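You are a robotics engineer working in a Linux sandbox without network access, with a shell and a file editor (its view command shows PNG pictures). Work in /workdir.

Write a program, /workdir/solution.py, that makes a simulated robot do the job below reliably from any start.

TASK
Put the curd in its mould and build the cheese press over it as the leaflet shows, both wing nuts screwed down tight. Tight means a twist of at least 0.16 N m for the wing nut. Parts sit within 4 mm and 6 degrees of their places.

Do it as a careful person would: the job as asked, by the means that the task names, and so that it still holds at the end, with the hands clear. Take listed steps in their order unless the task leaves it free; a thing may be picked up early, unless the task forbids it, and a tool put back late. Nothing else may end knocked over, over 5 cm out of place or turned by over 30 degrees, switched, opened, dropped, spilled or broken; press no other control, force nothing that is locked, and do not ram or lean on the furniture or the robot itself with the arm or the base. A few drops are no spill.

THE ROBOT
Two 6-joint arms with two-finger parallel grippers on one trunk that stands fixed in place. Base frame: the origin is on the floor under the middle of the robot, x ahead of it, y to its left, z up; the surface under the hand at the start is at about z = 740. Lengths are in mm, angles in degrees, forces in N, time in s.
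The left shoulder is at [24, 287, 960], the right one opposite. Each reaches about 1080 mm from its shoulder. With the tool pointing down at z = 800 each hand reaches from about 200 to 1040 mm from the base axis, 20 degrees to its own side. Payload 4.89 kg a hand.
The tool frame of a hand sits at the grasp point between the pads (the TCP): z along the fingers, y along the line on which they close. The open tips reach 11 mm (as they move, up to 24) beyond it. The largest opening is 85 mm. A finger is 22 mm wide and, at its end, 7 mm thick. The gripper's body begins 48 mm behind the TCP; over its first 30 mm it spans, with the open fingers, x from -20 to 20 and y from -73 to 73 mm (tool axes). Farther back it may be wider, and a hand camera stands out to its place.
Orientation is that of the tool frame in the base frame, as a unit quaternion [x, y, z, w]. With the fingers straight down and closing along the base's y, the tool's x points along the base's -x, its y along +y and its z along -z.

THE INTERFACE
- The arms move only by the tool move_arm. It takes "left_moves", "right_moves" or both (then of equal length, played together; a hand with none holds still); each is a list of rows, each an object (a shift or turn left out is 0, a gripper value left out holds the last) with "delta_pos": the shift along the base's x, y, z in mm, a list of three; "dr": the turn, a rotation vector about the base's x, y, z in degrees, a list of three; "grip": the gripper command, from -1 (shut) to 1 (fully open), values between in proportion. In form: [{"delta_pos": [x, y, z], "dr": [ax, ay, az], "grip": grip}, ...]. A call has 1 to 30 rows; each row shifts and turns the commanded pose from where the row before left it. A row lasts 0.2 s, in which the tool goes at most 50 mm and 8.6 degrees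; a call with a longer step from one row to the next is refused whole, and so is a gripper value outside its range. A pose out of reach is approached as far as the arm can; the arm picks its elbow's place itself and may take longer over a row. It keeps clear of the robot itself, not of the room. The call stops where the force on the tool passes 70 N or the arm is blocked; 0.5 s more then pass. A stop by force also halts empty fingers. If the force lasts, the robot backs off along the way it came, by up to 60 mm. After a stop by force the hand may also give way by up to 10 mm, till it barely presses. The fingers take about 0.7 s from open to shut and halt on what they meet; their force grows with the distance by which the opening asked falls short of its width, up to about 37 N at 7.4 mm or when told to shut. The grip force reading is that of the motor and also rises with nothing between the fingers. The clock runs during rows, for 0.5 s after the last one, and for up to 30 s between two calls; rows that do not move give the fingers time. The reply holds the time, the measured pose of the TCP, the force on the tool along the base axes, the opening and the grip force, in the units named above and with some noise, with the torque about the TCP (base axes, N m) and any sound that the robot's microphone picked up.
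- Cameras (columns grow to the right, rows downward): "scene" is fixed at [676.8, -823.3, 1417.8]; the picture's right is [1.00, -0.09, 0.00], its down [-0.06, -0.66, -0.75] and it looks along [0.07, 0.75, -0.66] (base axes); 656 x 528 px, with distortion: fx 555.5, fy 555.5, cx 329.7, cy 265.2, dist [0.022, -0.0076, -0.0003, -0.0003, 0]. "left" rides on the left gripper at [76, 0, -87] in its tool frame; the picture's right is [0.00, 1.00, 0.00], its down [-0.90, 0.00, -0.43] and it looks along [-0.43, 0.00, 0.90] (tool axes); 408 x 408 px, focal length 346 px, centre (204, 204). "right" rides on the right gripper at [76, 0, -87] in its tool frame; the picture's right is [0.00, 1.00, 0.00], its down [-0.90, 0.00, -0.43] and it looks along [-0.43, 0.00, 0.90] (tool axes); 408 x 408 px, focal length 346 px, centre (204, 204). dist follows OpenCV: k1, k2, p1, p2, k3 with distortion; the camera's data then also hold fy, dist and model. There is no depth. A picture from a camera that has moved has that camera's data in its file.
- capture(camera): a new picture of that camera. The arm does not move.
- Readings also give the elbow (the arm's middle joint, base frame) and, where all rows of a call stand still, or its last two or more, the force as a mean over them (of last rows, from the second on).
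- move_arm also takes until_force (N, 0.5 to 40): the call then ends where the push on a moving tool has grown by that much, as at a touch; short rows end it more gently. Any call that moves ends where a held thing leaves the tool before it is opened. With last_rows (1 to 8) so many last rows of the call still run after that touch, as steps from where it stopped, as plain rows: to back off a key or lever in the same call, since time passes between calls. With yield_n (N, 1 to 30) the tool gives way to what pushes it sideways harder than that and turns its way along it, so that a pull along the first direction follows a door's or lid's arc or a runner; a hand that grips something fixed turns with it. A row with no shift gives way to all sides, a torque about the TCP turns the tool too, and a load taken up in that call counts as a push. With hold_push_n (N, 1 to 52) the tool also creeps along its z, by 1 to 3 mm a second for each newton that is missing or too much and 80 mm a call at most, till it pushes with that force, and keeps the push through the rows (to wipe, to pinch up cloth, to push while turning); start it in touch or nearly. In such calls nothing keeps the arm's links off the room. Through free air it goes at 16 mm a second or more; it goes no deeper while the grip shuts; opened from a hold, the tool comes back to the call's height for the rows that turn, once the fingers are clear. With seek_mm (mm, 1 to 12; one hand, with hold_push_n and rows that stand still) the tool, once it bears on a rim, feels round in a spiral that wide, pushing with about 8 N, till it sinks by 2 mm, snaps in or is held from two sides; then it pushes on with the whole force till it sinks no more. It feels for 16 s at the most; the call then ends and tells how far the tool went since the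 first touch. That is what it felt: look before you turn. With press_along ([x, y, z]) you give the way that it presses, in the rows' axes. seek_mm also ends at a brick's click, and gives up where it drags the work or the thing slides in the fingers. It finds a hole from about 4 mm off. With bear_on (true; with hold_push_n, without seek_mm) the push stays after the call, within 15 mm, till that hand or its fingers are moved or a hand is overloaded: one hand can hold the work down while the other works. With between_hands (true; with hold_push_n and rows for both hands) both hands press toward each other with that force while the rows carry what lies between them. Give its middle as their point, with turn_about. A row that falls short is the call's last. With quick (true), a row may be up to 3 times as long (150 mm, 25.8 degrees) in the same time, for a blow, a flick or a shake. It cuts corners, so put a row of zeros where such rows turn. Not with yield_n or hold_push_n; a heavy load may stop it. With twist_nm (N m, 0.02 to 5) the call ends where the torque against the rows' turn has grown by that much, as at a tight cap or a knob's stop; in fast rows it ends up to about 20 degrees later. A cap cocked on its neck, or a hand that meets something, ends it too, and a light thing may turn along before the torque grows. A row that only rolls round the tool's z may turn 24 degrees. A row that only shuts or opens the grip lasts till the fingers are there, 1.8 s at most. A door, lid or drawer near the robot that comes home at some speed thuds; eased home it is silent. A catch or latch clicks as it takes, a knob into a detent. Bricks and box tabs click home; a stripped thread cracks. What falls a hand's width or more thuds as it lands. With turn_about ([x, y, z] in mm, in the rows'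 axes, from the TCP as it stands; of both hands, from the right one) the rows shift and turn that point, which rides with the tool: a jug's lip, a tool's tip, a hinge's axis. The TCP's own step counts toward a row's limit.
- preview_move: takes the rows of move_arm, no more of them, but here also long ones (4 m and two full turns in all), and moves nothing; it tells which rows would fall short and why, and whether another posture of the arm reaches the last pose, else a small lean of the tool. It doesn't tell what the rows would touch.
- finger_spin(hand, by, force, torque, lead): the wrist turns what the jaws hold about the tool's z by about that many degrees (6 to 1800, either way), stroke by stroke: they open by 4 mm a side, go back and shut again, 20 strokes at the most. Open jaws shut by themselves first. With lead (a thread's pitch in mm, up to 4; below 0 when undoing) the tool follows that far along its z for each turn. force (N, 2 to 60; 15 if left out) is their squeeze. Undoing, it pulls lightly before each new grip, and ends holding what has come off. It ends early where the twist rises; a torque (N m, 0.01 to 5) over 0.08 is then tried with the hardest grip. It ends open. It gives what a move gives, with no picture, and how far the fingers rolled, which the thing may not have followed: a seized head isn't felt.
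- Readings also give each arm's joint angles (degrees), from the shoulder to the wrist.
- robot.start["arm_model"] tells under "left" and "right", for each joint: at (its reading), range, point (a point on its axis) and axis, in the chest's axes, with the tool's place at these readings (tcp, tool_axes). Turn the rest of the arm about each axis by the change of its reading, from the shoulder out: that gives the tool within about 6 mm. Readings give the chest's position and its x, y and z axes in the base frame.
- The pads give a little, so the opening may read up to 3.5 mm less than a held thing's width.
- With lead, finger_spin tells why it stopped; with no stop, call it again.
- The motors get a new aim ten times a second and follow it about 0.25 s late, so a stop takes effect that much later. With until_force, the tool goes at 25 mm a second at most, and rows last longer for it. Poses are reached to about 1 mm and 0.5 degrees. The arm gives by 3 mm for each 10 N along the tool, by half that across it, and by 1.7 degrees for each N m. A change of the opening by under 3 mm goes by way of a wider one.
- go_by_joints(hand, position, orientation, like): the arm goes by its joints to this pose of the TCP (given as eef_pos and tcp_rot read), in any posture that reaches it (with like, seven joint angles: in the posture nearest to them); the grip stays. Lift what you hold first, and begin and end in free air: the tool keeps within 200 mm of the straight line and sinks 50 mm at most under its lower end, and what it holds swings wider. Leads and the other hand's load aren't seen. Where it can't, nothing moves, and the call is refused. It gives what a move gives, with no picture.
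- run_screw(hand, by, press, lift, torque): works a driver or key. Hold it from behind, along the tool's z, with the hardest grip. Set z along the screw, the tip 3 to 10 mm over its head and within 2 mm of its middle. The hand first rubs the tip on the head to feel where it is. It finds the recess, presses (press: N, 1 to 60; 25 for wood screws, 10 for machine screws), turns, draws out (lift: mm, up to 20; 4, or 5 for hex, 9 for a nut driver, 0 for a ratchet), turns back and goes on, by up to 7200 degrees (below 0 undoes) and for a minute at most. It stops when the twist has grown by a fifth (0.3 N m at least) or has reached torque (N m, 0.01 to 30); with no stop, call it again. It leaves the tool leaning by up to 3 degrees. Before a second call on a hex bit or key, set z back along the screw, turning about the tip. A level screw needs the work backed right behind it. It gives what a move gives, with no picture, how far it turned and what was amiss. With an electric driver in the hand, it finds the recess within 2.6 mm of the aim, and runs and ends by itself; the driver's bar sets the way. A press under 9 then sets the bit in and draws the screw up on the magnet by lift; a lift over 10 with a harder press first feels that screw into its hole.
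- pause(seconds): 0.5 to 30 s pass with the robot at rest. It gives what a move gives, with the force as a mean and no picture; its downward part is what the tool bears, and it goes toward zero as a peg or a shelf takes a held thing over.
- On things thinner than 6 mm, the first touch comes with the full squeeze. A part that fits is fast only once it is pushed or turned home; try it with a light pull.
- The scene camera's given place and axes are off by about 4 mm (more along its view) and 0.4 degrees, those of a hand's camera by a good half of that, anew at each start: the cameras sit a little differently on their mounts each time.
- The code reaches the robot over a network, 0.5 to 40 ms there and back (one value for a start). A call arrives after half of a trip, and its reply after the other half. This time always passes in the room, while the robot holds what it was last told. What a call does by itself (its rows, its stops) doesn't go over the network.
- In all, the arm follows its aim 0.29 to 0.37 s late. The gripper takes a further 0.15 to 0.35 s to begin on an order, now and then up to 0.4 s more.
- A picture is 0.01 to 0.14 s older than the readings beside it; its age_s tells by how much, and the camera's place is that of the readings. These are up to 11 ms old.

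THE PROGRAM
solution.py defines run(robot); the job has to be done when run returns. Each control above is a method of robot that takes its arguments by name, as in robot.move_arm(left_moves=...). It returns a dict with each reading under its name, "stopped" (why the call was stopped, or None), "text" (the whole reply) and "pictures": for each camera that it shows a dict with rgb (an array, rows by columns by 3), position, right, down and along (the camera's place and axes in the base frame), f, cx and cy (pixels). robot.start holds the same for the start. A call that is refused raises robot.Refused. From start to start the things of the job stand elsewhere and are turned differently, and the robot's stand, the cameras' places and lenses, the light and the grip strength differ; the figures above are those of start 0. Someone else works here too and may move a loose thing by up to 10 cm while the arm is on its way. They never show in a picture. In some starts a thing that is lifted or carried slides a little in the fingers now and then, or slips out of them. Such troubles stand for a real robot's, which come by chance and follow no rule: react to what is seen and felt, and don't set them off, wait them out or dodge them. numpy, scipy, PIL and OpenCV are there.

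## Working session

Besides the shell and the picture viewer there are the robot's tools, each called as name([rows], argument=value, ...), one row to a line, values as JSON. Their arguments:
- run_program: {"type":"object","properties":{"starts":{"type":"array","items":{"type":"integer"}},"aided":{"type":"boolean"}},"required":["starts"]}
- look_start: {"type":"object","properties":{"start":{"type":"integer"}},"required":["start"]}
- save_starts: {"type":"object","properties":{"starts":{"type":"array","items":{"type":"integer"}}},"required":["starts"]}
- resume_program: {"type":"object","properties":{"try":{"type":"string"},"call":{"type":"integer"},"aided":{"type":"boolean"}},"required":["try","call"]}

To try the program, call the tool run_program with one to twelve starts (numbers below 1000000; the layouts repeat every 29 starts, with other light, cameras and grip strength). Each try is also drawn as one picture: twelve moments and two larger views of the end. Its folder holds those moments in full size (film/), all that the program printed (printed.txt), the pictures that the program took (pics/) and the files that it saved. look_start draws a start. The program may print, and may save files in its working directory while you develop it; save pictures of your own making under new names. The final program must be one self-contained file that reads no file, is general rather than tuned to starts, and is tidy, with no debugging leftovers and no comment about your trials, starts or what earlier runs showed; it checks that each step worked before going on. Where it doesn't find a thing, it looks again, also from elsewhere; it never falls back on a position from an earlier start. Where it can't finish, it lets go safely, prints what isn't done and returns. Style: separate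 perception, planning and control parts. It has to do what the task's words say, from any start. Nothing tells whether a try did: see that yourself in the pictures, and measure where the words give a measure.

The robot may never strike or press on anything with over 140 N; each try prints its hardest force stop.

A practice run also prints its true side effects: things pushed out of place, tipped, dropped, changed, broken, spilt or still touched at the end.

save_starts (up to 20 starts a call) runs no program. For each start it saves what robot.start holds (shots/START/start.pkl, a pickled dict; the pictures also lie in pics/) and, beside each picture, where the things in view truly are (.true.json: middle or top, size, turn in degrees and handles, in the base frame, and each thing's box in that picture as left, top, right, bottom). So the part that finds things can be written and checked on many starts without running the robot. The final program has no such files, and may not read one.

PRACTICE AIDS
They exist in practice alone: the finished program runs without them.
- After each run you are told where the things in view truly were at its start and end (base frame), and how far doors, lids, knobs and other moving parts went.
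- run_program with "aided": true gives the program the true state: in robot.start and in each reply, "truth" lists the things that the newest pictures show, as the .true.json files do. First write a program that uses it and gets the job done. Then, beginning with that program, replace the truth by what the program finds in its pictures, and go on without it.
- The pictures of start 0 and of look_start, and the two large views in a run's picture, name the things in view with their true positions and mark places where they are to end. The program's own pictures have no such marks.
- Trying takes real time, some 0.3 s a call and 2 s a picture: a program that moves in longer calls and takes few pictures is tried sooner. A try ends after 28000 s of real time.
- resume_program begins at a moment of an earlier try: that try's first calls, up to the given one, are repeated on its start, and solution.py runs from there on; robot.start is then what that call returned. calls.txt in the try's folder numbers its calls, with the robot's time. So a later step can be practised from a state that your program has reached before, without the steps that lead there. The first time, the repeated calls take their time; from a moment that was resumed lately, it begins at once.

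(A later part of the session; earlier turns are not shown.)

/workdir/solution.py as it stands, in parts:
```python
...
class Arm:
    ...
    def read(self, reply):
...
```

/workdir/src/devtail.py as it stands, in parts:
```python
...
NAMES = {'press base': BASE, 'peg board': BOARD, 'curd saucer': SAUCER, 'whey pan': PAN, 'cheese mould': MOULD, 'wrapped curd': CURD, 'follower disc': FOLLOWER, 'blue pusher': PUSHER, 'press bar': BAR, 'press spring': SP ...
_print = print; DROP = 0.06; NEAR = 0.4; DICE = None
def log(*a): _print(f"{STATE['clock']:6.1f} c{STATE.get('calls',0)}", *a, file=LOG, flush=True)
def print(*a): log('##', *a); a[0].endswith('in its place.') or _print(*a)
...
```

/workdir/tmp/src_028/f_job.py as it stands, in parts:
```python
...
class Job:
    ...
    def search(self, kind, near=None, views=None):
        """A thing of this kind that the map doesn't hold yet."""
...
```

```bash
cd /workdir && cat src/c_tfind.py
```

```text
CHANCE = np.random.default_rng(0)
IN_PLANE = np.array([1, 1, 0, 0, 0, 1])
CELL = 3.0
AREA = np.dstack(np.meshgrid(np.arange(380, 1250, CELL), np.arange(-720, 780, CELL), [TABLE],
                             indexing="ij"))


def best_of(things):
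    return max(things, key=lambda thing: thing.quality)


def colour_at(points, views, colour):
    """The mean share of the colour at the points' pixels, and how many views show each point."""
    total, count = 0.0, 0.0
    for view in views:
        uv = view.project(points)
        shown = lookup(view.clear, uv)
        total, count = total + shown * lookup(view.share(colour), uv), count + shown
    return total / np.maximum(count, 0.5), count


def footprint(corners, shape, origin):
    """The cells of a grid that lie under a convex piece."""
    cells = np.zeros(shape, np.uint8)
    sixteenths = 16 * (corners[:, 1::-1] - origin[1::-1]) / CELL
    outline = cv2.convexHull(sixteenths.round().astype(np.int32))
    return cv2.fillConvexPoly(cells, outline, 1, shift=4) > 0


def spot(kind, views, allowed, ground):
    """The upright poses where the views show most of the kind's colour and shape, best first."""
    body = kind.solid.pieces[0]
    picture, _ = colour_at(ground + UP * body[:, 2].max(), views, kind.colour)
    size = int(np.linalg.norm(body[:, :2], axis=1).max() / CELL) + 7
    yaws = np.arange(0, 180, 180 if kind.round or kind is NUT else 4)
    scores = []
    for yaw in yaws:
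        inside = footprint(body @ spin(UP, yaw).T, (2 * size + 1,) * 2, -size * CELL * FLAT)
        distance = CELL * ndimage.distance_transform_edt(~inside)
        around = (distance > 6) & (distance < 18)
        stamp = inside / inside.sum() - around / around.sum()
        scores.append(cv2.filter2D(picture.astype(np.float32), -1, stamp))
    best, yaw = np.max(scores, axis=0) * allowed, yaws[np.argmax(scores, axis=0)]
    peaks = np.argwhere((best == ndimage.maximum_filter(best, 9)) & (best > 0.08))
    return [Thing(kind, pose(spin(UP, yaw[cell]), ground[cell]), best[cell])
            for cell in sorted(map(tuple, peaks), key=lambda cell: -best[cell])]


def support(kind, attitudes, middles, view, width):
    """For many poses at once: how many of the edges the view bears out, less those it doesn't."""
    solid = kind.solid
    eyes = np.einsum("nji,nj->ni", attitudes, view.eye[:3, 3] - middles) + solid.middle
    outline, crease = solid.edges_seen(eyes)
    used = painted(solid) & (np.arange(len(solid.points)) % 2 == 0)
    n, s = np.nonzero((outline | crease) & used)
    own = np.stack([solid.points - solid.middle, solid.tangents, solid.outward], axis=2)
    points, tangents, outward = np.moveaxis(attitudes[n] @ own[s], 2, 0)
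    uv, normals, scale = view.across(points + middles[n], tangents, outward)
    inner, outer = uv - width * normals, uv + width * normals
    inside, outside = lookup(view.texture, inner), lookup(view.texture, outer)
    contrast = np.linalg.norm(inside - outside, axis=1) / (np.maximum(inside, outside)[:, 0] + 25)
    contrast = np.minimum(contrast / 0.35, 1)
    within, without = (lookup(view.share(kind.colour), side) for side in (inner, outer))
    merit = np.where(outline[n, s], (0.3 + within) * contrast + within * (1 - without) - 0.9,
                     0.5 * np.maximum(within, without) * contrast - 0.17)
    return np.bincount(n, merit * solid.lengths[s] * scale * lookup(view.clear, uv), len(middles))


def sift(kind, views, attitudes, middles, freedom, breadth):
    """Improves a crowd of guessed poses in rounds; gives the best few that differ, as Things."""
    size = kind.solid.radius
    views = [view for view in views if view.shows(middles.mean(axis=0), size + 20)]
    for step, width in ((1.0, 4), (0.6, 3), (0.4, 2.5), (0.25, 2), (0.0, 2)):
        lowest = (attitudes[:, 2] @ (kind.solid.corners - kind.solid.middle).T).min(axis=1)
        middles[:, 2] = np.maximum(middles[:, 2], TABLE - 1 - lowest)
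        merit = np.zeros(len(middles))
        for view, first in product(views, range(0, len(middles), 2000)):
            batch = slice(first, first + 2000)
            merit[batch] += support(kind, attitudes[batch], middles[batch], view, width)
        leaders, order = [], np.argsort(-merit)
        while len(order) and len(leaders) < breadth:
            leaders.append(order[0])
            alike = np.abs(np.einsum("nij,ij->nj", attitudes[order], attitudes[order[0]]))
            order = order[(alike[:, 2 * kind.round:].min(axis=1) < 0.98)
                          | (np.linalg.norm(middles[order] - middles[order[0]], axis=1) > size / 2)]
        chosen = np.repeat(leaders, 40)
        noise = CHANCE.normal(size=(len(chosen), 6)) * step * freedom
        noise[::40] = 0
        attitudes = Rotation.from_rotvec(noise[:, 3:] * 4.5 / size).as_matrix() @ attitudes[chosen]
        middles = middles[chosen] + noise[:, :3] * (1.5 + size / 25)
    return [Thing(kind, pose(attitude, middle - attitude @ kind.solid.middle))
            for attitude, middle in zip(attitudes[::40], middles[::40])]


def locate(guess, views, others=()):
    """The upright pose near a rough guess that best explains the views."""
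    reach = np.linspace(-1, 1, 15) * min(guess.kind.solid.radius, 20)
    crowd = block(reach, reach, range(0, 180, 15 if guess.kind is NUT else 180))
    attitudes = turns(crowd[:, 2]) @ guess.pose[:3, :3]
    thing = sift(guess.kind, views, attitudes, guess.middle + crowd * FLAT, IN_PLANE, 2)[0]
    fit([thing], views, RESTING, others, spans=(4, 3, 2, 2))
    return thing


def relocate(base, riders, views, others):
    """The base after a push or a turn, partly hidden by the things that ride on it."""
    reach = np.arange(-100, 101, 10)
    crowd = block(reach, reach, range(-60, 61, 6))
    attitudes = turns(crowd[:, 2]) @ base.pose[:3, :3]
    options = sift(BASE, views, attitudes, base.middle + crowd * FLAT, IN_PLANE, 6)
    for option in options:
        move = option.pose @ inverse(base.pose)
        moved = [Thing(rider.kind, move @ rider.pose) for rider in riders]
        fit([option], views, RESTING, moved + [other for other in others if other not in riders])
    return best_of(options)


def misfit(thing, others):
    """What speaks against a pose: being sunk in, afloat or aslant with nothing to lean on, or
    upside down for a vessel, which looks much the same that way."""
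    height = thing.corners[:, 2].min() - TABLE
    near = [other for other in others if thing.gap(other, 4) < 4]
    depths = [other.depth(thing.points) for other in near if not other.kind.solid.mouth]
    needs_prop = height > 4 or (thing.kind.reversible and 12 < thing.tilt % 90 < 78)
    unlikely = (needs_prop and not near) or (thing.kind.solid.mouth > 0 and thing.tilt > 135)
    return 0.04 * max(0, max([-height] + depths) - 2.5) + 0.15 * unlikely


def orient(guess, views, others=()):
    """The pose, however it lies, that best explains the views of a thing somewhere near a guess."""
    kind, near = guess.kind, guess.middle
    reach = np.linspace(-1, 1, 25) * (25 + kind.solid.radius / 2)
    points = block(near[0] + reach, near[1] + reach, near[2] + reach / 1.5)
    points = points[points[:, 2] > TABLE + 2]
    share, count = colour_at(points, views, kind.colour)
    odds = (share * count) ** 8 + 1e-9
    middles = points[CHANCE.choice(len(points), 6000, p=odds / odds.sum())]
    attitudes = Rotation.random(len(middles), random_state=CHANCE).as_matrix()
    upright = turns(CHANCE.uniform(0, 180, 1000))
    things = [copy(guess)] + sift(kind, views, attitudes, middles, np.ones(6), 40)[:16]
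    things += sift(kind, views, upright, middles[:1000], np.array([1, 1, 1, 0.5, 0.5, 1]), 8)[:4]
    for thing in things:
        fit([thing], views, LOOSE, others, spans=(4, 3, 3, 2, 2))
        thing.quality -= misfit(thing, others)
    return best_of(things)


def recognise(guess, views, others=()):
    """The pose of a thing that stands or lies near the guess; exactly upright if it is about so."""
    kind = guess.kind
    if kind is BASE:
        return locate(guess, views, others)
    thing = orient(guess, views, others)
    if kind.reversible and thing.tilt > 90:
        thing.pose = thing.flipped
    upright = Thing(kind, levelled(thing.pose, thing.middle))
    rests = [Thing(kind, shifted(upright.pose, UP * rise))
             for rise in TABLE + LEVELS - upright.pose[2, 3]]
    starts = [guess] + [rest for rest in rests if not misfit(rest, others)]
    standing = [locate(start, views, others) for start in starts]
    if thing.tilt < 15:
        fit([upright], views, UPRIGHT, others, spans=(3, 2, 2))
        rise = min(TABLE + LEVELS - upright.pose[2, 3], key=abs)
        landed = Thing(kind, shifted(upright.pose, UP * rise * (abs(rise) < 3)))
        fit([landed], views, RESTING, others, spans=(2, 2))
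        thing = next(option for option in (landed, upright, thing)
                     if np.abs(option.corners - thing.corners).max() < 1.3)
        standing.append(landed)
    for option in standing:
        option.quality -= misfit(option, others)
    best = best_of(standing)
    return best if best.quality > thing.quality - 0.04 else thing


def levelled(T, about, leaving=0.0):
    """The pose T turned the shortest way till its z axis is upright, or as far off as is left."""
    axis = np.cross(T[:3, 2], UP) + 1e-6 * T[:3, 0]
    return turned(T, spin(axis, max(0.0, angle(T[:3, 2], UP) - leaving)), about)


class Bench:
    """What stands where: the table top, the things on it, and room left by whatever else is there.

    The maps are over the cells of AREA; inland and room are distances from the table's edge and
    from the fixtures, such as the leaflet, of which only the ground plan is known.
    """

    def __init__(self, views):
        green = [colour_at(AREA, [view], "table")[0] for view in views]
        self.bare = np.max(green, axis=0) > 0.5
        patches, _ = ndimage.label(ndimage.binary_opening(self.bare, iterations=3))
        largest = patches == np.argmax(np.bincount(patches.ravel())[1:]) + 1
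        top = footprint(AREA[largest], largest.shape, AREA[0, 0])
        self.inland = CELL * ndimage.distance_transform_edt(top)
        self.room = np.full(top.shape, 1000.0)
        self.wall = AREA[top][:, 1].max() + 80  # a wall runs along the table's left end
        self.things = []
        self.suspected = []  # where a lost thing may be, so that the hand keeps off
        self.failed_grasps = []

    def all_of(self, kind):
        return [thing for thing in self.things if thing.kind is kind]

    @property
    def usable(self):
        """The map of the table top that is within the arms' reach and clear of the fixtures."""
        return (self.inland > 6) & (self.room > 12) & (AREA[..., 0] < 1100)

    def admits(self, guess):
        """Whether a thing can be at this place, and no known one accounts for it already."""
        def inside(a, b):
            may_hold = a.kind.solid.mouth and a.kind.colour != b.kind.colour
            stands_in = b.kind is PAN and a.corners[:, 2].min() > b.pose[2, 3] + 1
            return a.depth(b.middle) > -2 and not may_hold and not stands_in

        def same(a, b):
            return a.kind is b.kind and np.linalg.norm(a.middle - b.middle) < 15

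        taken = any(inside(thing, guess) or inside(guess, thing) or same(thing, guess)
                    for thing in self.things if thing.kind is not PEG)
        return self.at(self.usable, guess.middle) and not taken

    def ground(self, ceiling):
        """The points of the map, raised onto those flat tops that are lower than a ceiling."""
        ground = AREA.copy()
        for thing in self.things:
            top = thing.pose[2, 3] + FLAT_TOPS.get(thing.kind, np.inf)
            if top < ceiling:
                under = footprint(thing.corners, ground.shape[:2], AREA[0, 0])
                ground[under, 2] = ground[under, 2].clip(top)
        return ground

    def fresh_guesses(self, kind, views, near=None):
        """Places that look like this kind of thing, down below and up on the press, the likeliest
        first. Known things of its colour are left out of the views, as is what hides the ground."""
        rods = [Thing(ROD, base.pose @ pose(position=(x, 0, 0)))
                for base in self.all_of(BASE) for x in (-ROD_X, ROD_X)]
        alike = [thing for thing in self.things + rods
                 if thing.kind.colour == kind.colour and kind is not BASE]
        overhead = [thing for thing in self.things if thing.pose[2, 3] > TABLE + 36]
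        low, high = self.ground(TABLE + 60), self.ground(np.inf)
        guesses = spot(kind, [view.without(alike + overhead) for view in views], self.usable, low)
        guesses += spot(kind, [view.without(alike) for view in views], (high > low)[..., 2], high)
        guesses += [replace(thing, quality=0.15) for thing in self.suspected]
        return sorted(guesses, key=lambda guess: -guess.quality / (
            1 if near is None else 1 + min(1, apart(guess.middle, near) / 250) ** 2))

    def enter_standing(self, wanted, views):
        """Adds the best finds among things that stand upright, up to the wanted numbers."""
        finds = []
        for kind, count in wanted.items():
            if len(self.all_of(kind)) < count:
                ground = AREA + UP * PEG_SHOULDER * (kind is WASHER)
                guesses = spot(kind, views, self.usable, ground)
                finds += [locate(guess, views) for guess in guesses[:3 + 2 * count]]
        for thing in sorted(finds, key=lambda thing: -thing.quality):
            needed = len(self.all_of(thing.kind)) < wanted[thing.kind]
            sure = thing.quality > (0.62 if thing.kind is WASHER else 0.46)
            if needed and sure and self.admits(thing):
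                self.things.append(thing)

    def enter_fixtures(self, views):
        """Adds the board's pegs, and marks as fixtures all large things that have no name."""
        for board in self.all_of(BOARD):
            self.things += [Thing(PEG, pose(position=at)) for at in place(board.pose, PEG_PLACES)]
        _, count = colour_at(AREA, [view.without(self.things) for view in views], "table")
        odd = (count > 0.5) & ~self.bare & (self.inland > 0)
        cores = CELL * ndimage.distance_transform_edt(odd) > 21
        if cores.any():
            self.room = CELL * ndimage.distance_transform_edt(~cores) - 24

    def at(self, chart, points):
        """The values of one of the maps under these points."""
        cells = np.round((points[..., :2] - AREA[0, 0, :2]) / CELL).astype(int)
        return chart[tuple(np.moveaxis(np.clip(cells, 0, np.array(chart.shape) - 1), -1, 0))]

    def ground_under(self, thing):
        """The height of the table, or a hair above the flat top of what the thing lies on."""
        foot = thing.corners[:, 2].min()
        tops = [other.pose[2, 3] + FLAT_TOPS[other.kind] + 0.4 for other in self.things
                if other.kind in FLAT_TOPS and other is not thing and other.gap(thing, 4) < 4]
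        return max([TABLE] + [top for top in tops if abs(top - foot) < 4])

    def room_at(self, points):
        """How far points are from the wall and from the fixtures, which are low and lean back."""
        heights = points[:, 2] - TABLE
        room = self.at(self.room, points - 0.45 * heights[:, None] * X)
        return np.minimum(np.maximum(room, heights - 290), self.wall - points[:, 1])


def refit(thing, views, others):
    """A thing that should be about where it was, as the views show it."""
    others = [other for other in others if other is not thing]
    slack = RESTING if thing.tilt < 0.5 else LOOSE / 10

    def fitted(shift):
        option = Thing(thing.kind, shifted(thing.pose, shift))
        fit([option], views, slack, others, spans=(6, 4, 3, 2, 2))
        return option

    unmoved = fitted(np.zeros(3))
    if unmoved.quality > 0.55:
        return unmoved
    moved = best_of(fitted(4 * heading(way)) for way in range(0, 360, 60))
    return moved if moved.quality > 0.6 else unmoved


def shows_top(thing, view):
    """Whether the view has the colour of a round thing all over the middle of its top."""
    radius, _, height = thing.kind.solid.half
    top = place(thing.pose, lathe((0.2 * radius, 2 * height), (0.45 * radius, 2 * height)))
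    return colour_at(top, [view], thing.kind.colour)[0].mean() > 0.33


def refit_held(thing, view, others):
    """The held thing as the view shows it: slid down between the pads, or clearly askew there."""
    others = [other for other in others if other is not thing]
    pads = view.tool @ pose(position=(0, 0, 16))
    options = []
    for slide in np.arange(0, max(16, thing.kind.solid.half[2]), 3):
        option = Thing(thing.kind, shifted(thing.pose, slide * view.tool[:3, 2]))
        fit([option], [view], SLIDING, others, spans=(4, 3, 2), frame=pads)
        option.quality -= 0.006 * slide
        options.append(option)
    slid = best_of(options)
    askew = Thing(thing.kind, slid.pose)
    fit([askew], [view], SHIFTING, others, frame=pads)
    difference = np.linalg.norm(askew.corners - slid.corners, axis=1).max()
    if askew.quality > slid.quality + 0.1 and difference > 4:
        return askew
    return Thing(thing.kind, slid.pose, max(slid.quality, askew.quality))
```

```bash
cd /workdir && sed -i 's/DROP = 0.06; NEAR = 0.4/DROP = 0.0; NEAR = 0.0/' src/devtail.py && ./mk.sh && python3 -m pyflakes solution.py 2>&1 | head; grep -n "truth\|open(\|pickle\|imwrite\|sleep" solution.py; python3 - <<'E'
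import ast,re
src=open('solution.py').read(); t=ast.parse(src)
names=[n.name for n in ast.walk(t) if isinstance(n,(ast.FunctionDef,ast.ClassDef))]
names+=[x.id for n in t.body if isinstance(n,ast.Assign) for tg in n.targets for x in ast.walk(tg) if isinstance(x,ast.Name)]
print('unused:',[n for n in set(names) if len(re.findall(r'\b'+n+r'\b',src))<2])
E
cp solution.py tmp/final_A.py
```

```text
2256 solution.py
python3.13: No module named pyflakes
unused: ['run']
```

run_program(starts=[5000,5001,5002,5003,5004,5005,5006,5007,5008,5009,5010,5011])

```text
start 5000: the program ran to its end; ended at 1366 s after 724 calls; force stops 0; side effects: none; picture: runs/029_start5000/film.png
truly, at the start (base frame, mm): press base middle [656.0, 43.0, 850.0], turned -131.0 degrees; whey pan middle [637.0, 255.0, 751.0], turned 92.0 degrees; cheese mould middle [593.0, 458.0, 777.0], turned 164.0 degrees; wrapped curd middle [927.0, 43.0, 767.0], turned 45.0 degrees; follower disc middle [809.0, 409.0, 756.0], turned -13.0 degrees; blue pusher middle [599.0, 370.0, 758.0], turned -16.0 degrees; press bar middle [647.0, -353.0, 748.0], turned -5.0 degrees; press spring middle [851.0, 43.0, 754.0], turned 126.0 degrees; thick washer middle [644.0, -201.0, 760.0], turned -99.0 degrees; press bar middle [932.0, -314.0, 748.0], turned -105.0 degrees; press spring middle [844.0, -165.0, 754.0], turned -158.0 degrees; thick washer middle [695.0, -209.0, 760.0], turned -99.0 degrees; wing nut middle [798.0, -201.0, 751.0], turned 127.0 degrees; wing nut middle [591.0, -261.0, 751.0], turned 12.0 degrees; peg board middle [669.0, -205.0, 752.0], turned -99.0 degrees
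truly, at the end (base frame, mm): press base middle [655.0, 41.0, 850.0], turned -131.0 degrees; whey pan middle [656.0, 39.0, 785.0], turned 114.0 degrees; cheese mould middle [656.0, 40.0, 815.0], turned 141.0 degrees; follower disc middle [655.0, 41.0, 852.0], turned -50.0 degrees; blue pusher middle [655.0, 41.0, 866.0], turned -42.0 degrees; press bar middle [656.0, 41.0, 892.0], turned 49.0 degrees; thick washer middle [604.0, -18.0, 946.0], turned -15.0 degrees; press bar middle [656.0, 40.0, 936.0], turned -131.0 degrees; thick washer middle [707.0, 99.0, 946.0], turned 13.0 degrees; wing nut middle [604.0, -18.0, 961.0], turned 10.0 degrees; wing nut middle [707.0, 99.0, 961.0], turned -177.0 degrees
The pan is in its place.
The mould is in its place.
The curd is in its place.
The follower is in its place.
The pusher is in its place.
The bar is in its place.
The spring is in its place.
The spring is in its place.
The bar is in its place.
The washer is in its place.
The washer is in its place.
The wing nut is in its place.
The wing nut is in its place.
A wing nut holds against 0.27 N m.
A wing nut holds against 0.28 N m.
A wing nut holds against 0.27 N m.
The press is built and tight.

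start 5001: the program ran to its end; ended at 1766 s after 960 calls; force stops 0; side effects: none; picture: runs/029_start5001/film.png
truly, at the start (base frame, mm): press base middle [814.0, 90.0, 850.0], turned 97.0 degrees; whey pan middle [665.0, 174.0, 751.0], turned -174.0 degrees; cheese mould middle [706.0, 298.0, 777.0], turned 102.0 degrees; wrapped curd middle [812.0, 257.0, 767.0], turned -110.0 degrees; follower disc middle [685.0, 403.0, 756.0], turned 34.0 degrees; blue pusher middle [720.0, 517.0, 758.0], turned 15.0 degrees; press bar middle [884.0, -177.0, 748.0], turned -86.0 degrees; press spring middle [1015.0, 97.0, 754.0], turned -71.0 degrees; thick washer middle [747.0, -206.0, 760.0], turned -97.0 degrees; press bar middle [958.0, -223.0, 748.0], turned 93.0 degrees; press spring middle [870.0, -116.0, 770.0], turned -160.0 degrees; thick washer middle [799.0, -213.0, 760.0], turned -97.0 degrees; wing nut middle [953.0, -73.0, 751.0], turned -163.0 degrees; wing nut middle [669.0, -285.0, 751.0], turned -14.0 degrees; peg board middle [773.0, -209.0, 752.0], turned -97.0 degrees; curd saucer middle [920.0, 310.0, 748.0], turned -90.0 degrees
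truly, at the end (base frame, mm): press base middle [814.0, 106.0, 850.0], turned 97.0 degrees; whey pan middle [814.0, 107.0, 785.0], turned 125.0 degrees; cheese mould middle [814.0, 106.0, 815.0], turned 72.0 degrees; follower disc middle [814.0, 106.0, 852.0], turned 17.0 degrees; blue pusher middle [814.0, 106.0, 866.0], turned -29.0 degrees; press bar middle [815.0, 106.0, 936.0], turned -83.0 degrees; thick washer middle [823.0, 28.0, 946.0], turned -105.0 degrees; press bar middle [814.0, 107.0, 892.0], turned 97.0 degrees; thick washer middle [804.0, 183.0, 946.0], turned -136.0 degrees; wing nut middle [823.0, 29.0, 961.0], turned -49.0 degrees; wing nut middle [804.0, 184.0, 961.0], turned 142.0 degrees
The pan is in its place.
The mould is in its place.
The curd is in its place.
The follower is in its place.
The pusher is in its place.
The bar is in its place.
The spring is in its place.
The spring is in its place.
The bar is in its place.
The washer is in its place.
The washer is in its place.
The wing nut is in its place.
The wing nut is in its place.
A wing nut holds against 0.27 N m.
A wing nut holds against 0.26 N m.
A wing nut holds against 0.27 N m.
The press is built and tight.

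start 5002: the program ran to its end; ended at 1538 s after 822 calls; force stops 0; side effects: none; picture: runs/029_start5002/film.png
truly, at the start (base frame, mm): press base middle [852.0, 127.0, 850.0], turned -167.0 degrees; whey pan middle [736.0, 287.0, 751.0], turned -176.0 degrees; cheese mould middle [753.0, 472.0, 777.0], turned 175.0 degrees; wrapped curd middle [870.0, 263.0, 767.0], turned -70.0 degrees; follower disc middle [717.0, 573.0, 756.0], turned 156.0 degrees; blue pusher middle [935.0, 485.0, 758.0], turned 119.0 degrees; press bar middle [856.0, -86.0, 748.0], turned -86.0 degrees; press spring middle [727.0, -262.0, 754.0], turned 5.0 degrees; thick washer middle [730.0, -93.0, 760.0], turned -93.0 degrees; press bar middle [958.0, -190.0, 748.0], turned 80.0 degrees; press spring middle [875.0, -240.0, 754.0], turned -173.0 degrees; thick washer middle [782.0, -96.0, 760.0], turned -93.0 degrees; wing nut middle [659.0, -172.0, 751.0], turned 106.0 degrees; wing nut middle [973.0, -37.0, 751.0], turned -34.0 degrees; peg board middle [756.0, -94.0, 752.0], turned -93.0 degrees
truly, at the end (base frame, mm): press base middle [784.0, 142.0, 850.0], turned -146.0 degrees; whey pan middle [783.0, 142.0, 785.0], turned 158.0 degrees; cheese mould middle [783.0, 141.0, 815.0], turned 155.0 degrees; follower disc middle [784.0, 141.0, 852.0], turned 125.0 degrees; blue pusher middle [784.0, 141.0, 866.0], turned 98.0 degrees; press bar middle [784.0, 141.0, 892.0], turned 33.0 degrees; press spring middle [720.0, 99.0, 914.0], turned 30.0 degrees; thick washer middle [720.0, 98.0, 946.0], turned -81.0 degrees; press bar middle [784.0, 141.0, 936.0], turned 33.0 degrees; thick washer middle [849.0, 185.0, 946.0], turned -51.0 degrees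; wing nut middle [719.0, 98.0, 961.0], turned -45.0 degrees; wing nut middle [849.0, 185.0, 961.0], turned 154.0 degrees
The pan is in its place.
The mould is in its place.
The curd is in its place.
The follower is in its place.
The pusher is in its place.
The bar is in its place.
The spring is in its place.
The spring is in its place.
The bar is in its place.
The washer is in its place.
The washer is in its place.
The wing nut is in its place.
The wing nut is in its place.
A wing nut holds against 0.25 N m.
A wing nut holds against 0.25 N m.
A wing nut holds against 0.31 N m.
The press is built and tight.

start 5003: the program ran to its end; ended at 1324 s after 752 calls; force stops 0; side effects: none; picture: runs/029_start5003/film.png
truly, at the start (base frame, mm): press base middle [750.0, -77.0, 850.0], turned -110.0 degrees; whey pan middle [576.0, 87.0, 751.0], turned 13.0 degrees; cheese mould middle [665.0, 395.0, 777.0], turned 109.0 degrees; wrapped curd middle [945.0, -4.0, 767.0], turned -18.0 degrees; follower disc middle [685.0, 135.0, 756.0], turned -176.0 degrees; blue pusher middle [814.0, 341.0, 758.0], turned -104.0 degrees; press bar middle [810.0, -357.0, 748.0], turned 90.0 degrees; press spring middle [590.0, -133.0, 754.0], turned -107.0 degrees; thick washer middle [658.0, -373.0, 760.0], turned -86.0 degrees; press bar middle [921.0, -192.0, 748.0], turned 110.0 degrees; press spring middle [586.0, -261.0, 754.0], turned 118.0 degrees; thick washer middle [710.0, -369.0, 760.0], turned -86.0 degrees; wing nut middle [852.0, -434.0, 751.0], turned 10.0 degrees; wing nut middle [798.0, -361.0, 767.0], turned -13.0 degrees; peg board middle [684.0, -371.0, 752.0], turned -86.0 degrees; curd saucer middle [820.0, 160.0, 748.0],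 turned -90.0 degrees
truly, at the end (base frame, mm): press base middle [750.0, -78.0, 850.0], turned -109.0 degrees; whey pan middle [751.0, -78.0, 785.0], turned 2.0 degrees; cheese mould middle [750.0, -78.0, 815.0], turned 55.0 degrees; follower disc middle [750.0, -78.0, 852.0], turned 169.0 degrees; blue pusher middle [749.0, -78.0, 866.0], turned -124.0 degrees; press bar middle [750.0, -78.0, 936.0], turned -109.0 degrees; press bar middle [750.0, -78.0, 892.0], turned -109.0 degrees; peg board middle [684.0, -371.0, 752.0], turned -86.0 degrees
The pan is in its place.
The mould is in its place.
The curd is in its place.
The follower is in its place.
The pusher is in its place.
The bar is in its place.
The spring is in its place.
The spring is in its place.
The bar is in its place.
The washer is in its place.
The washer is in its place.
The wing nut is in its place.
The wing nut is in its place.
A wing nut holds against 0.26 N m.
A wing nut holds against 0.27 N m.
A wing nut holds against 0.28 N m.
The press is built and tight.

start 5004: the program ran to its end; ended at 1503 s after 793 calls; force stops 0; side effects: none; picture: runs/029_start5004/film.png
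truly, at the start (base frame, mm): press base middle [861.0, 46.0, 850.0], turned 170.0 degrees; whey pan middle [653.0, 35.0, 751.0], turned 43.0 degrees; cheese mould middle [665.0, 402.0, 777.0], turned -135.0 degrees; wrapped curd middle [799.0, 368.0, 767.0], turned 142.0 degrees; follower disc middle [731.0, 194.0, 756.0], turned -13.0 degrees; blue pusher middle [896.0, 470.0, 758.0], turned 97.0 degrees; press bar middle [654.0, -414.0, 748.0], turned 105.0 degrees; press spring middle [790.0, -402.0, 754.0], turned -52.0 degrees; thick washer middle [743.0, -214.0, 760.0], turned -93.0 degrees; press bar middle [940.0, -296.0, 748.0], turned 112.0 degrees; press spring middle [697.0, -16.0, 754.0], turned -33.0 degrees; thick washer middle [795.0, -217.0, 760.0], turned -93.0 degrees; wing nut middle [956.0, -167.0, 751.0], turned -9.0 degrees; wing nut middle [632.0, -303.0, 748.0], turned -166.0 degrees; peg board middle [769.0, -216.0, 752.0], turned -93.0 degrees; curd saucer middle [870.0, 210.0, 748.0], turned -90.0 degrees
truly, at the end (base frame, mm): press base middle [769.0, 78.0, 850.0], turned 174.0 degrees; whey pan middle [769.0, 78.0, 785.0], turned 61.0 degrees; cheese mould middle [769.0, 78.0, 815.0], turned -180.0 degrees; follower disc middle [769.0, 78.0, 852.0], turned -46.0 degrees; blue pusher middle [769.0, 78.0, 866.0], turned 48.0 degrees; press bar middle [769.0, 78.0, 936.0], turned 174.0 degrees; thick washer middle [847.0, 70.0, 946.0], turned -62.0 degrees; press bar middle [770.0, 78.0, 892.0], turned 174.0 degrees; thick washer middle [691.0, 86.0, 946.0], turned -52.0 degrees; wing nut middle [691.0, 86.0, 961.0], turned -179.0 degrees; wing nut middle [846.0, 70.0, 961.0], turned 140.0 degrees
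The pan is in its place.
The mould is in its place.
The curd is in its place.
The follower is in its place.
The pusher is in its place.
The bar is in its place.
The spring is in its place.
The spring is in its place.
The bar is in its place.
The washer is in its place.
The washer is in its place.
The wing nut is in its place.
The wing nut is in its place.
A wing nut holds against 0.25 N m.
A wing nut holds against 0.27 N m.
A wing nut holds against 0.28 N m.
The press is built and tight.

start 5005: the program ran to its end; ended at 1556 s after 806 calls; force stops 0; side effects: none; picture: runs/029_start5005/film.png
truly, at the start (base frame, mm): press base middle [833.0, 129.0, 850.0], turned -118.0 degrees; whey pan middle [616.0, 408.0, 751.0], turned 157.0 degrees; cheese mould middle [658.0, 568.0, 777.0], turned 35.0 degrees; wrapped curd middle [651.0, 235.0, 767.0], turned 27.0 degrees; follower disc middle [851.0, 559.0, 756.0], turned 112.0 degrees; blue pusher middle [759.0, 399.0, 758.0], turned 59.0 degrees; press bar middle [867.0, -279.0, 748.0], turned 34.0 degrees; press spring middle [813.0, -116.0, 754.0], turned -170.0 degrees; thick washer middle [738.0, -166.0, 760.0], turned -66.0 degrees; press bar middle [907.0, -113.0, 748.0], turned 75.0 degrees; press spring middle [675.0, 55.0, 754.0], turned 71.0 degrees; thick washer middle [785.0, -144.0, 760.0], turned -66.0 degrees; wing nut middle [933.0, -147.0, 752.0], turned -17.0 degrees; wing nut middle [826.0, -253.0, 752.0], turned 107.0 degrees; curd saucer middle [870.0, 360.0, 748.0], turned -90.0 degrees
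truly, at the end (base frame, mm): press base middle [833.0, 129.0, 850.0], turned -119.0 degrees; whey pan middle [834.0, 129.0, 785.0], turned 155.0 degrees; cheese mould middle [834.0, 129.0, 815.0], turned 7.0 degrees; follower disc middle [833.0, 129.0, 852.0], turned 80.0 degrees; blue pusher middle [833.0, 128.0, 866.0], turned 52.0 degrees; press bar middle [833.0, 129.0, 892.0], turned -119.0 degrees; thick washer middle [796.0, 61.0, 946.0], turned -60.0 degrees; press bar middle [834.0, 129.0, 936.0], turned 61.0 degrees; press spring middle [797.0, 61.0, 914.0], turned 73.0 degrees; thick washer middle [871.0, 197.0, 946.0], turned 5.0 degrees; wing nut middle [796.0, 61.0, 961.0], turned 132.0 degrees; wing nut middle [871.0, 198.0, 961.0], turned -37.0 degrees
The pan is in its place.
The mould is in its place.
The curd is in its place.
The follower is in its place.
The pusher is in its place.
The bar is in its place.
The spring is in its place.
The spring is in its place.
The bar is in its place.
The washer is in its place.
The washer is in its place.
The wing nut is in its place.
The wing nut is in its place.
A wing nut holds against 0.26 N m.
A wing nut holds against 0.28 N m.
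A wing nut holds against 0.28 N m.
The press is built and tight.

start 5006: the program ran to its end; ended at 1503 s after 799 calls; force stops 0; side effects: none; picture: runs/029_start5006/film.png
truly, at the start (base frame, mm): press base middle [810.0, 14.0, 850.0], turned -99.0 degrees; whey pan middle [717.0, 260.0, 751.0], turned -164.0 degrees; cheese mould middle [893.0, 388.0, 777.0], turned 160.0 degrees; wrapped curd middle [655.0, -90.0, 767.0], turned 174.0 degrees; follower disc middle [960.0, 84.0, 756.0], turned -73.0 degrees; blue pusher middle [706.0, 467.0, 758.0], turned 105.0 degrees; press bar middle [833.0, -256.0, 748.0], turned -88.0 degrees; press spring middle [770.0, -353.0, 754.0], turned -20.0 degrees; thick washer middle [691.0, -273.0, 760.0], turned -97.0 degrees; press bar middle [1030.0, -264.0, 748.0], turned -152.0 degrees; press spring middle [997.0, 8.0, 754.0], turned 38.0 degrees; thick washer middle [742.0, -279.0, 760.0], turned -97.0 degrees; wing nut middle [683.0, -143.0, 747.0], turned -172.0 degrees; wing nut middle [615.0, -318.0, 751.0], turned -103.0 degrees; peg board middle [717.0, -276.0, 752.0], turned -97.0 degrees
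truly, at the end (base frame, mm): press base middle [810.0, 15.0, 850.0], turned -99.0 degrees; whey pan middle [810.0, 15.0, 785.0], turned -142.0 degrees; cheese mould middle [809.0, 15.0, 815.0], turned 120.0 degrees; wrapped curd middle [810.0, 14.0, 809.0], turned 179.0 degrees; follower disc middle [809.0, 15.0, 852.0], turned -56.0 degrees; blue pusher middle [809.0, 15.0, 866.0], turned 53.0 degrees; press bar middle [810.0, 14.0, 892.0], turned -100.0 degrees; thick washer middle [797.0, -63.0, 946.0], turned -75.0 degrees; press bar middle [810.0, 15.0, 936.0], turned -100.0 degrees; thick washer middle [823.0, 92.0, 946.0], turned -49.0 degrees; wing nut middle [823.0, 92.0, 961.0], turned -41.0 degrees; wing nut middle [797.0, -62.0, 961.0], turned -16.0 degrees
The pan is in its place.
The mould is in its place.
The curd is in its place.
The follower is in its place.
The pusher is in its place.
The bar is in its place.
The spring is in its place.
The spring is in its place.
The bar is in its place.
The washer is in its place.
The washer is in its place.
The wing nut is in its place.
The wing nut is in its place.
A wing nut holds against 0.28 N m.
A wing nut holds against 0.27 N m.
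A wing nut holds against 0.28 N m.
The press is built and tight.

start 5007: the program ran to its end; ended at 1495 s after 802 calls; force stops 0; side effects: none; picture: runs/029_start5007/film.png
truly, at the start (base frame, mm): press base middle [647.0, 31.0, 850.0], turned 13.0 degrees; whey pan middle [796.0, 472.0, 751.0], turned 93.0 degrees; cheese mould middle [619.0, 266.0, 777.0], turned 4.0 degrees; wrapped curd middle [762.0, 191.0, 767.0], turned -147.0 degrees; follower disc middle [674.0, 511.0, 756.0], turned 16.0 degrees; blue pusher middle [537.0, 329.0, 758.0], turned -3.0 degrees; press bar middle [518.0, -201.0, 748.0], turned -102.0 degrees; press spring middle [794.0, -92.0, 754.0], turned 144.0 degrees; thick washer middle [612.0, -180.0, 760.0], turned -89.0 degrees; press bar middle [821.0, -214.0, 748.0], turned 166.0 degrees; press spring middle [712.0, -109.0, 748.0], turned 93.0 degrees; thick washer middle [664.0, -178.0, 760.0], turned -89.0 degrees; wing nut middle [723.0, -160.0, 748.0], turned -175.0 degrees; wing nut middle [563.0, -217.0, 747.0], turned 20.0 degrees; peg board middle [638.0, -179.0, 752.0], turned -89.0 degrees; curd saucer middle [770.0, 310.0, 748.0], turned -90.0 degrees
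truly, at the end (base frame, mm): press base middle [647.0, 30.0, 850.0], turned 12.0 degrees; whey pan middle [648.0, 30.0, 785.0], turned 65.0 degrees; cheese mould middle [646.0, 28.0, 815.0], turned -18.0 degrees; wrapped curd middle [646.0, 27.0, 809.0], turned -163.0 degrees; follower disc middle [647.0, 29.0, 852.0], turned -36.0 degrees; blue pusher middle [647.0, 30.0, 866.0], turned -35.0 degrees; press bar middle [648.0, 29.0, 892.0], turned 13.0 degrees; press bar middle [647.0, 29.0, 936.0], turned -168.0 degrees; thick washer middle [723.0, 47.0, 946.0], turned -84.0 degrees; wing nut middle [723.0, 46.0, 961.0], turned -175.0 degrees
The pan is no longer where it was.
The pan is in its place.
The mould is in its place.
The curd is in its place.
The follower is in its place.
The pusher is in its place.
The bar is in its place.
The spring is in its place.
The spring is in its place.
The bar is in its place.
The washer is in its place.
The washer is in its place.
The wing nut did not sit right in the fingers.
The wing nut is in its place.
The wing nut is in its place.
A wing nut holds against 0.28 N m.
A wing nut holds against 0.25 N m.
A wing nut holds against 0.33 N m.
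The press is built and tight.

start 5008: the program ran to its end; ended at 1227 s after 667 calls; force stops 0; side effects: none; picture: runs/029_start5008/film.png
truly, at the start (base frame, mm): press base middle [635.0, -76.0, 850.0], turned -2.0 degrees; whey pan middle [629.0, 166.0, 751.0], turned -89.0 degrees; cheese mould middle [714.0, 283.0, 777.0], turned -23.0 degrees; wrapped curd middle [511.0, 102.0, 767.0], turned 114.0 degrees; follower disc middle [722.0, 406.0, 756.0], turned -177.0 degrees; blue pusher middle [530.0, 258.0, 758.0], turned 78.0 degrees; press bar middle [753.0, -351.0, 748.0], turned -86.0 degrees; press spring middle [699.0, -295.0, 754.0], turned 53.0 degrees; thick washer middle [594.0, -305.0, 760.0], turned -90.0 degrees; press bar middle [869.0, -235.0, 748.0], turned -86.0 degrees; press spring middle [922.0, -281.0, 748.0], turned -85.0 degrees; thick washer middle [646.0, -305.0, 760.0], turned -90.0 degrees; wing nut middle [547.0, -461.0, 751.0], turned -12.0 degrees; wing nut middle [528.0, -315.0, 751.0], turned -31.0 degrees; curd saucer middle [770.0, 160.0, 748.0], turned -90.0 degrees; peg board middle [620.0, -305.0, 752.0], turned -90.0 degrees
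truly, at the end (base frame, mm): press base middle [635.0, -77.0, 850.0], turned -3.0 degrees; whey pan middle [635.0, -76.0, 785.0], turned -100.0 degrees; cheese mould middle [634.0, -77.0, 815.0], turned -60.0 degrees; follower disc middle [635.0, -76.0, 852.0], turned 136.0 degrees; blue pusher middle [635.0, -77.0, 866.0], turned 52.0 degrees; press bar middle [634.0, -77.0, 892.0], turned -3.0 degrees; press spring middle [557.0, -73.0, 914.0], turned 68.0 degrees; thick washer middle [557.0, -73.0, 946.0], turned -118.0 degrees; press bar middle [634.0, -77.0, 936.0], turned 177.0 degrees; press spring middle [712.0, -81.0, 914.0], turned 167.0 degrees; thick washer middle [712.0, -81.0, 946.0], turned 4.0 degrees; wing nut middle [557.0, -73.0, 961.0], turned 174.0 degrees; wing nut middle [713.0, -81.0, 961.0], turned 173.0 degrees; peg board middle [620.0, -305.0, 752.0], turned -90.0 degrees
The pan is in its place.
The mould is in its place.
The curd is in its place.
The follower is in its place.
The pusher is in its place.
The bar is in its place.
The spring is in its place.
The spring is in its place.
The bar is in its place.
The washer is in its place.
The washer is in its place.
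The wing nut is in its place.
The wing nut is in its place.
A wing nut holds against 0.26 N m.
A wing nut holds against 0.25 N m.
A wing nut holds against 0.29 N m.
The press is built and tight.

start 5009: the program ran to its end; ended at 1236 s after 710 calls; force stops 0; side effects: none; picture: runs/029_start5009/film.png
truly, at the start (base frame, mm): press base middle [660.0, 137.0, 850.0], turned -20.0 degrees; whey pan middle [647.0, 325.0, 751.0], turned 116.0 degrees; cheese mould middle [824.0, 484.0, 777.0], turned 149.0 degrees; wrapped curd middle [876.0, 173.0, 767.0], turned 107.0 degrees; follower disc middle [789.0, 608.0, 756.0], turned 71.0 degrees; blue pusher middle [636.0, 540.0, 758.0], turned 36.0 degrees; press bar middle [789.0, -107.0, 748.0], turned -90.0 degrees; press spring middle [612.0, -1.0, 754.0], turned 72.0 degrees; thick washer middle [635.0, -146.0, 760.0], turned -92.0 degrees; press bar middle [904.0, 4.0, 748.0], turned -92.0 degrees; press spring middle [708.0, -222.0, 764.0], turned 73.0 degrees; thick washer middle [687.0, -148.0, 760.0], turned -92.0 degrees; wing nut middle [564.0, -196.0, 751.0], turned -120.0 degrees; wing nut middle [644.0, -36.0, 754.0], turned 94.0 degrees; peg board middle [661.0, -147.0, 752.0], turned -92.0 degrees; curd saucer middle [820.0, 360.0, 748.0], turned -90.0 degrees
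truly, at the end (base frame, mm): press base middle [661.0, 137.0, 850.0], turned -20.0 degrees; whey pan middle [660.0, 137.0, 785.0], turned 88.0 degrees; cheese mould middle [661.0, 137.0, 815.0], turned 134.0 degrees; wrapped curd middle [661.0, 136.0, 809.0], turned 128.0 degrees; follower disc middle [661.0, 137.0, 852.0], turned 63.0 degrees; blue pusher middle [660.0, 136.0, 866.0], turned 25.0 degrees; press bar middle [661.0, 137.0, 892.0], turned 160.0 degrees; thick washer middle [734.0, 110.0, 946.0], turned -75.0 degrees; press bar middle [660.0, 137.0, 936.0], turned -20.0 degrees; wing nut middle [734.0, 110.0, 961.0], turned 34.0 degrees
The pan is in its place.
The mould is in its place.
The curd is in its place.
The follower is in its place.
The pusher is in its place.
The bar is in its place.
The spring is in its place.
The spring is in its place.
The bar is in its place.
The washer is in its place.
The washer is in its place.
The wing nut is in its place.
The wing nut is in its place.
A wing nut holds against 0.25 N m.
A wing nut holds against 0.26 N m.
A wing nut holds against 0.29 N m.
The press is built and tight.

start 5010: the program ran to its end; ended at 1293 s after 731 calls; force stops 0; side effects: none; picture: runs/029_start5010/film.png
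truly, at the start (base frame, mm): press base middle [723.0, -17.0, 850.0], turned -2.0 degrees; whey pan middle [626.0, 270.0, 751.0], turned 55.0 degrees; cheese mould middle [633.0, 114.0, 777.0], turned -134.0 degrees; wrapped curd middle [802.0, 464.0, 767.0], turned -95.0 degrees; follower disc middle [785.0, 140.0, 756.0], turned 35.0 degrees; blue pusher middle [635.0, 401.0, 758.0], turned 131.0 degrees; press bar middle [779.0, -209.0, 748.0], turned -100.0 degrees; press spring middle [559.0, -261.0, 754.0], turned 29.0 degrees; thick washer middle [649.0, -220.0, 760.0], turned -90.0 degrees; press bar middle [925.0, -271.0, 748.0], turned 128.0 degrees; press spring middle [577.0, 14.0, 754.0], turned 154.0 degrees; thick washer middle [701.0, -220.0, 760.0], turned -90.0 degrees; wing nut middle [675.0, -346.0, 748.0], turned 8.0 degrees; wing nut middle [594.0, -151.0, 751.0], turned -44.0 degrees; peg board middle [675.0, -220.0, 752.0], turned -90.0 degrees; curd saucer middle [820.0, 260.0, 748.0], turned -90.0 degrees
truly, at the end (base frame, mm): press base middle [723.0, -17.0, 850.0], turned -2.0 degrees; whey pan middle [724.0, -16.0, 785.0], turned 22.0 degrees; cheese mould middle [723.0, -17.0, 815.0], turned -157.0 degrees; follower disc middle [723.0, -17.0, 852.0], turned 20.0 degrees; blue pusher middle [724.0, -16.0, 866.0], turned 84.0 degrees; press bar middle [723.0, -18.0, 892.0], turned 177.0 degrees; thick washer middle [800.0, -21.0, 946.0], turned -123.0 degrees; press bar middle [722.0, -17.0, 936.0], turned 177.0 degrees; thick washer middle [645.0, -14.0, 946.0], turned -121.0 degrees; wing nut middle [645.0, -14.0, 961.0], turned 134.0 degrees; wing nut middle [801.0, -21.0, 961.0], turned 175.0 degrees
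The pan is in its place.
The mould is in its place.
The curd is in its place.
The follower is in its place.
The mould was 2.1 mm off the middle.
The pusher is in its place.
The bar is in its place.
The spring is in its place.
The spring is in its place.
The bar is in its place.
The washer is in its place.
The washer is in its place.
The wing nut is in its place.
The wing nut is in its place.
A wing nut holds against 0.27 N m.
A wing nut holds against 0.25 N m.
A wing nut holds against 0.28 N m.
The press is built and tight.

start 5011: the program ran to its end; ended at 1547 s after 827 calls; force stops 0; side effects: none; picture: runs/029_start5011/film.png
truly, at the start (base frame, mm): press base middle [747.0, 25.0, 850.0], turned -17.0 degrees; whey pan middle [646.0, 210.0, 751.0], turned -74.0 degrees; cheese mould middle [591.0, 369.0, 777.0], turned -154.0 degrees; wrapped curd middle [894.0, 270.0, 767.0], turned 9.0 degrees; follower disc middle [958.0, 376.0, 756.0], turned 148.0 degrees; blue pusher middle [717.0, 321.0, 758.0], turned -105.0 degrees; press bar middle [558.0, -235.0, 748.0], turned -82.0 degrees; press spring middle [862.0, -210.0, 754.0], turned 61.0 degrees; thick washer middle [651.0, -314.0, 760.0], turned -99.0 degrees; press bar middle [921.0, -223.0, 748.0], turned 89.0 degrees; thick washer middle [702.0, -322.0, 760.0], turned -99.0 degrees; wing nut middle [769.0, -175.0, 751.0], turned 152.0 degrees; wing nut middle [787.0, -375.0, 751.0], turned -60.0 degrees; peg board middle [677.0, -318.0, 752.0], turned -99.0 degrees; curd saucer middle [820.0, 210.0, 748.0], turned -90.0 degrees
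truly, at the end (base frame, mm): press base middle [740.0, 38.0, 850.0], turned -10.0 degrees; whey pan middle [740.0, 39.0, 785.0], turned -119.0 degrees; cheese mould middle [738.0, 38.0, 815.0], turned 164.0 degrees; follower disc middle [739.0, 38.0, 852.0], turned 105.0 degrees; blue pusher middle [739.0, 38.0, 866.0], turned -151.0 degrees; press bar middle [739.0, 38.0, 892.0], turned -10.0 degrees; press spring middle [662.0, 52.0, 914.0], turned 110.0 degrees; thick washer middle [817.0, 25.0, 946.0], turned -102.0 degrees; press bar middle [739.0, 38.0, 936.0], turned -10.0 degrees; press spring middle [816.0, 25.0, 914.0], turned -87.0 degrees; thick washer middle [663.0, 52.0, 946.0], turned -120.0 degrees; wing nut middle [663.0, 51.0, 961.0], turned 7.0 degrees; wing nut middle [817.0, 25.0, 961.0], turned 140.0 degrees; peg board middle [677.0, -318.0, 752.0], turned -99.0 degrees
The base did not sit right in the fingers.
The pan is in its place.
The mould is in its place.
The curd is in its place.
The follower is in its place.
The pusher is in its place.
The bar is in its place.
The spring is in its place.
The spring would not go into its place.
The spring is in its place.
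The bar is in its place.
The washer is in its place.
The washer is in its place.
The wing nut is in its place.
The wing nut is in its place.
A wing nut holds against 0.26 N m.
A wing nut holds against 0.29 N m.
A wing nut holds against 0.29 N m.
The press is built and tight.
```

```bash
cd /workdir && cmp solution.py tmp/final_A.py && ls runs | tail -13 && ls runs/029_start5003 runs/029_start5003/film && ls runs/029_start5003/pics | tail -6 && tail -5 runs/029_start5003/calls.txt | cut -c1-200
```

```text
028_start238
029_start5000
029_start5001
029_start5002
029_start5003
029_start5004
029_start5005
029_start5006
029_start5007
029_start5008
029_start5009
029_start5010
029_start5011
runs/029_start5003:
calls.txt
film
film.png
pics
printed.txt
solution.py

runs/029_start5003/film:
00_0s.png
01_38s.png
02_87s.png
03_127s.png
04_201s.png
05_317s.png
06_440s.png
07_669s.png
08_799s.png
09_937s.png
10_1154s.png
11_1324s.png
734_right.json
734_right.png
761_right.json
761_right.png
791_right.json
791_right.png
748 1315.8 s pause
749 1316.8 s pause
750 1318.2 s move_arm
751 1319.6 s move_arm
752 1324.2 s move_arm
```

View /workdir/runs/029_start5003/film.png

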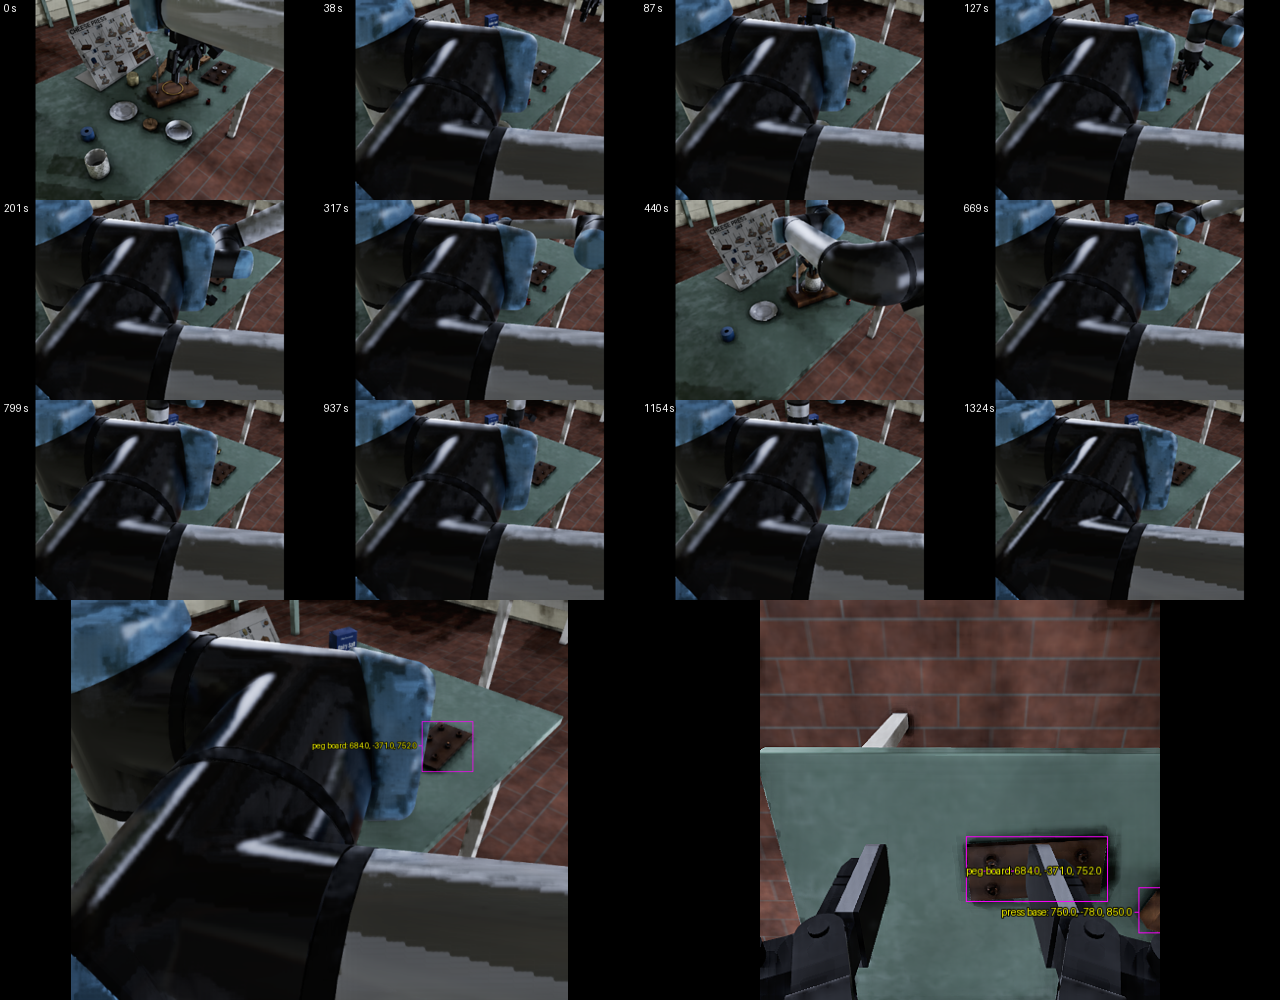

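```bash
cd /workdir && cat > tmp/last.py <<'E'
import sys,glob,cv2,numpy as np,re
run=sys.argv[1]; starts=sys.argv[2:]
tiles=[]
for s in starts:
    ps=sorted(glob.glob(f'runs/{run}_start{s}/pics/*.png'),key=lambda p:int(re.search(r'/(\d+)_\w+\.png',p).group(1)))
    ps=[p for p in ps if 'scene' not in p][-3:]
    row=[]
    for p in ps:
        im=cv2.imread(p); im=np.clip(255*(im/255.)**0.7,0,255).astype(np.uint8)
        cv2.putText(im,f"{s} {p.split('/')[-1]}",(4,16),0,0.5,(0,255,255),1); row.append(im)
    tiles.append(np.hstack(row))
cv2.imwrite('tmp/o.png',np.vstack(tiles))
E
python3 tmp/last.py 029 5003 5007 5009
```

```text
(no output)
```

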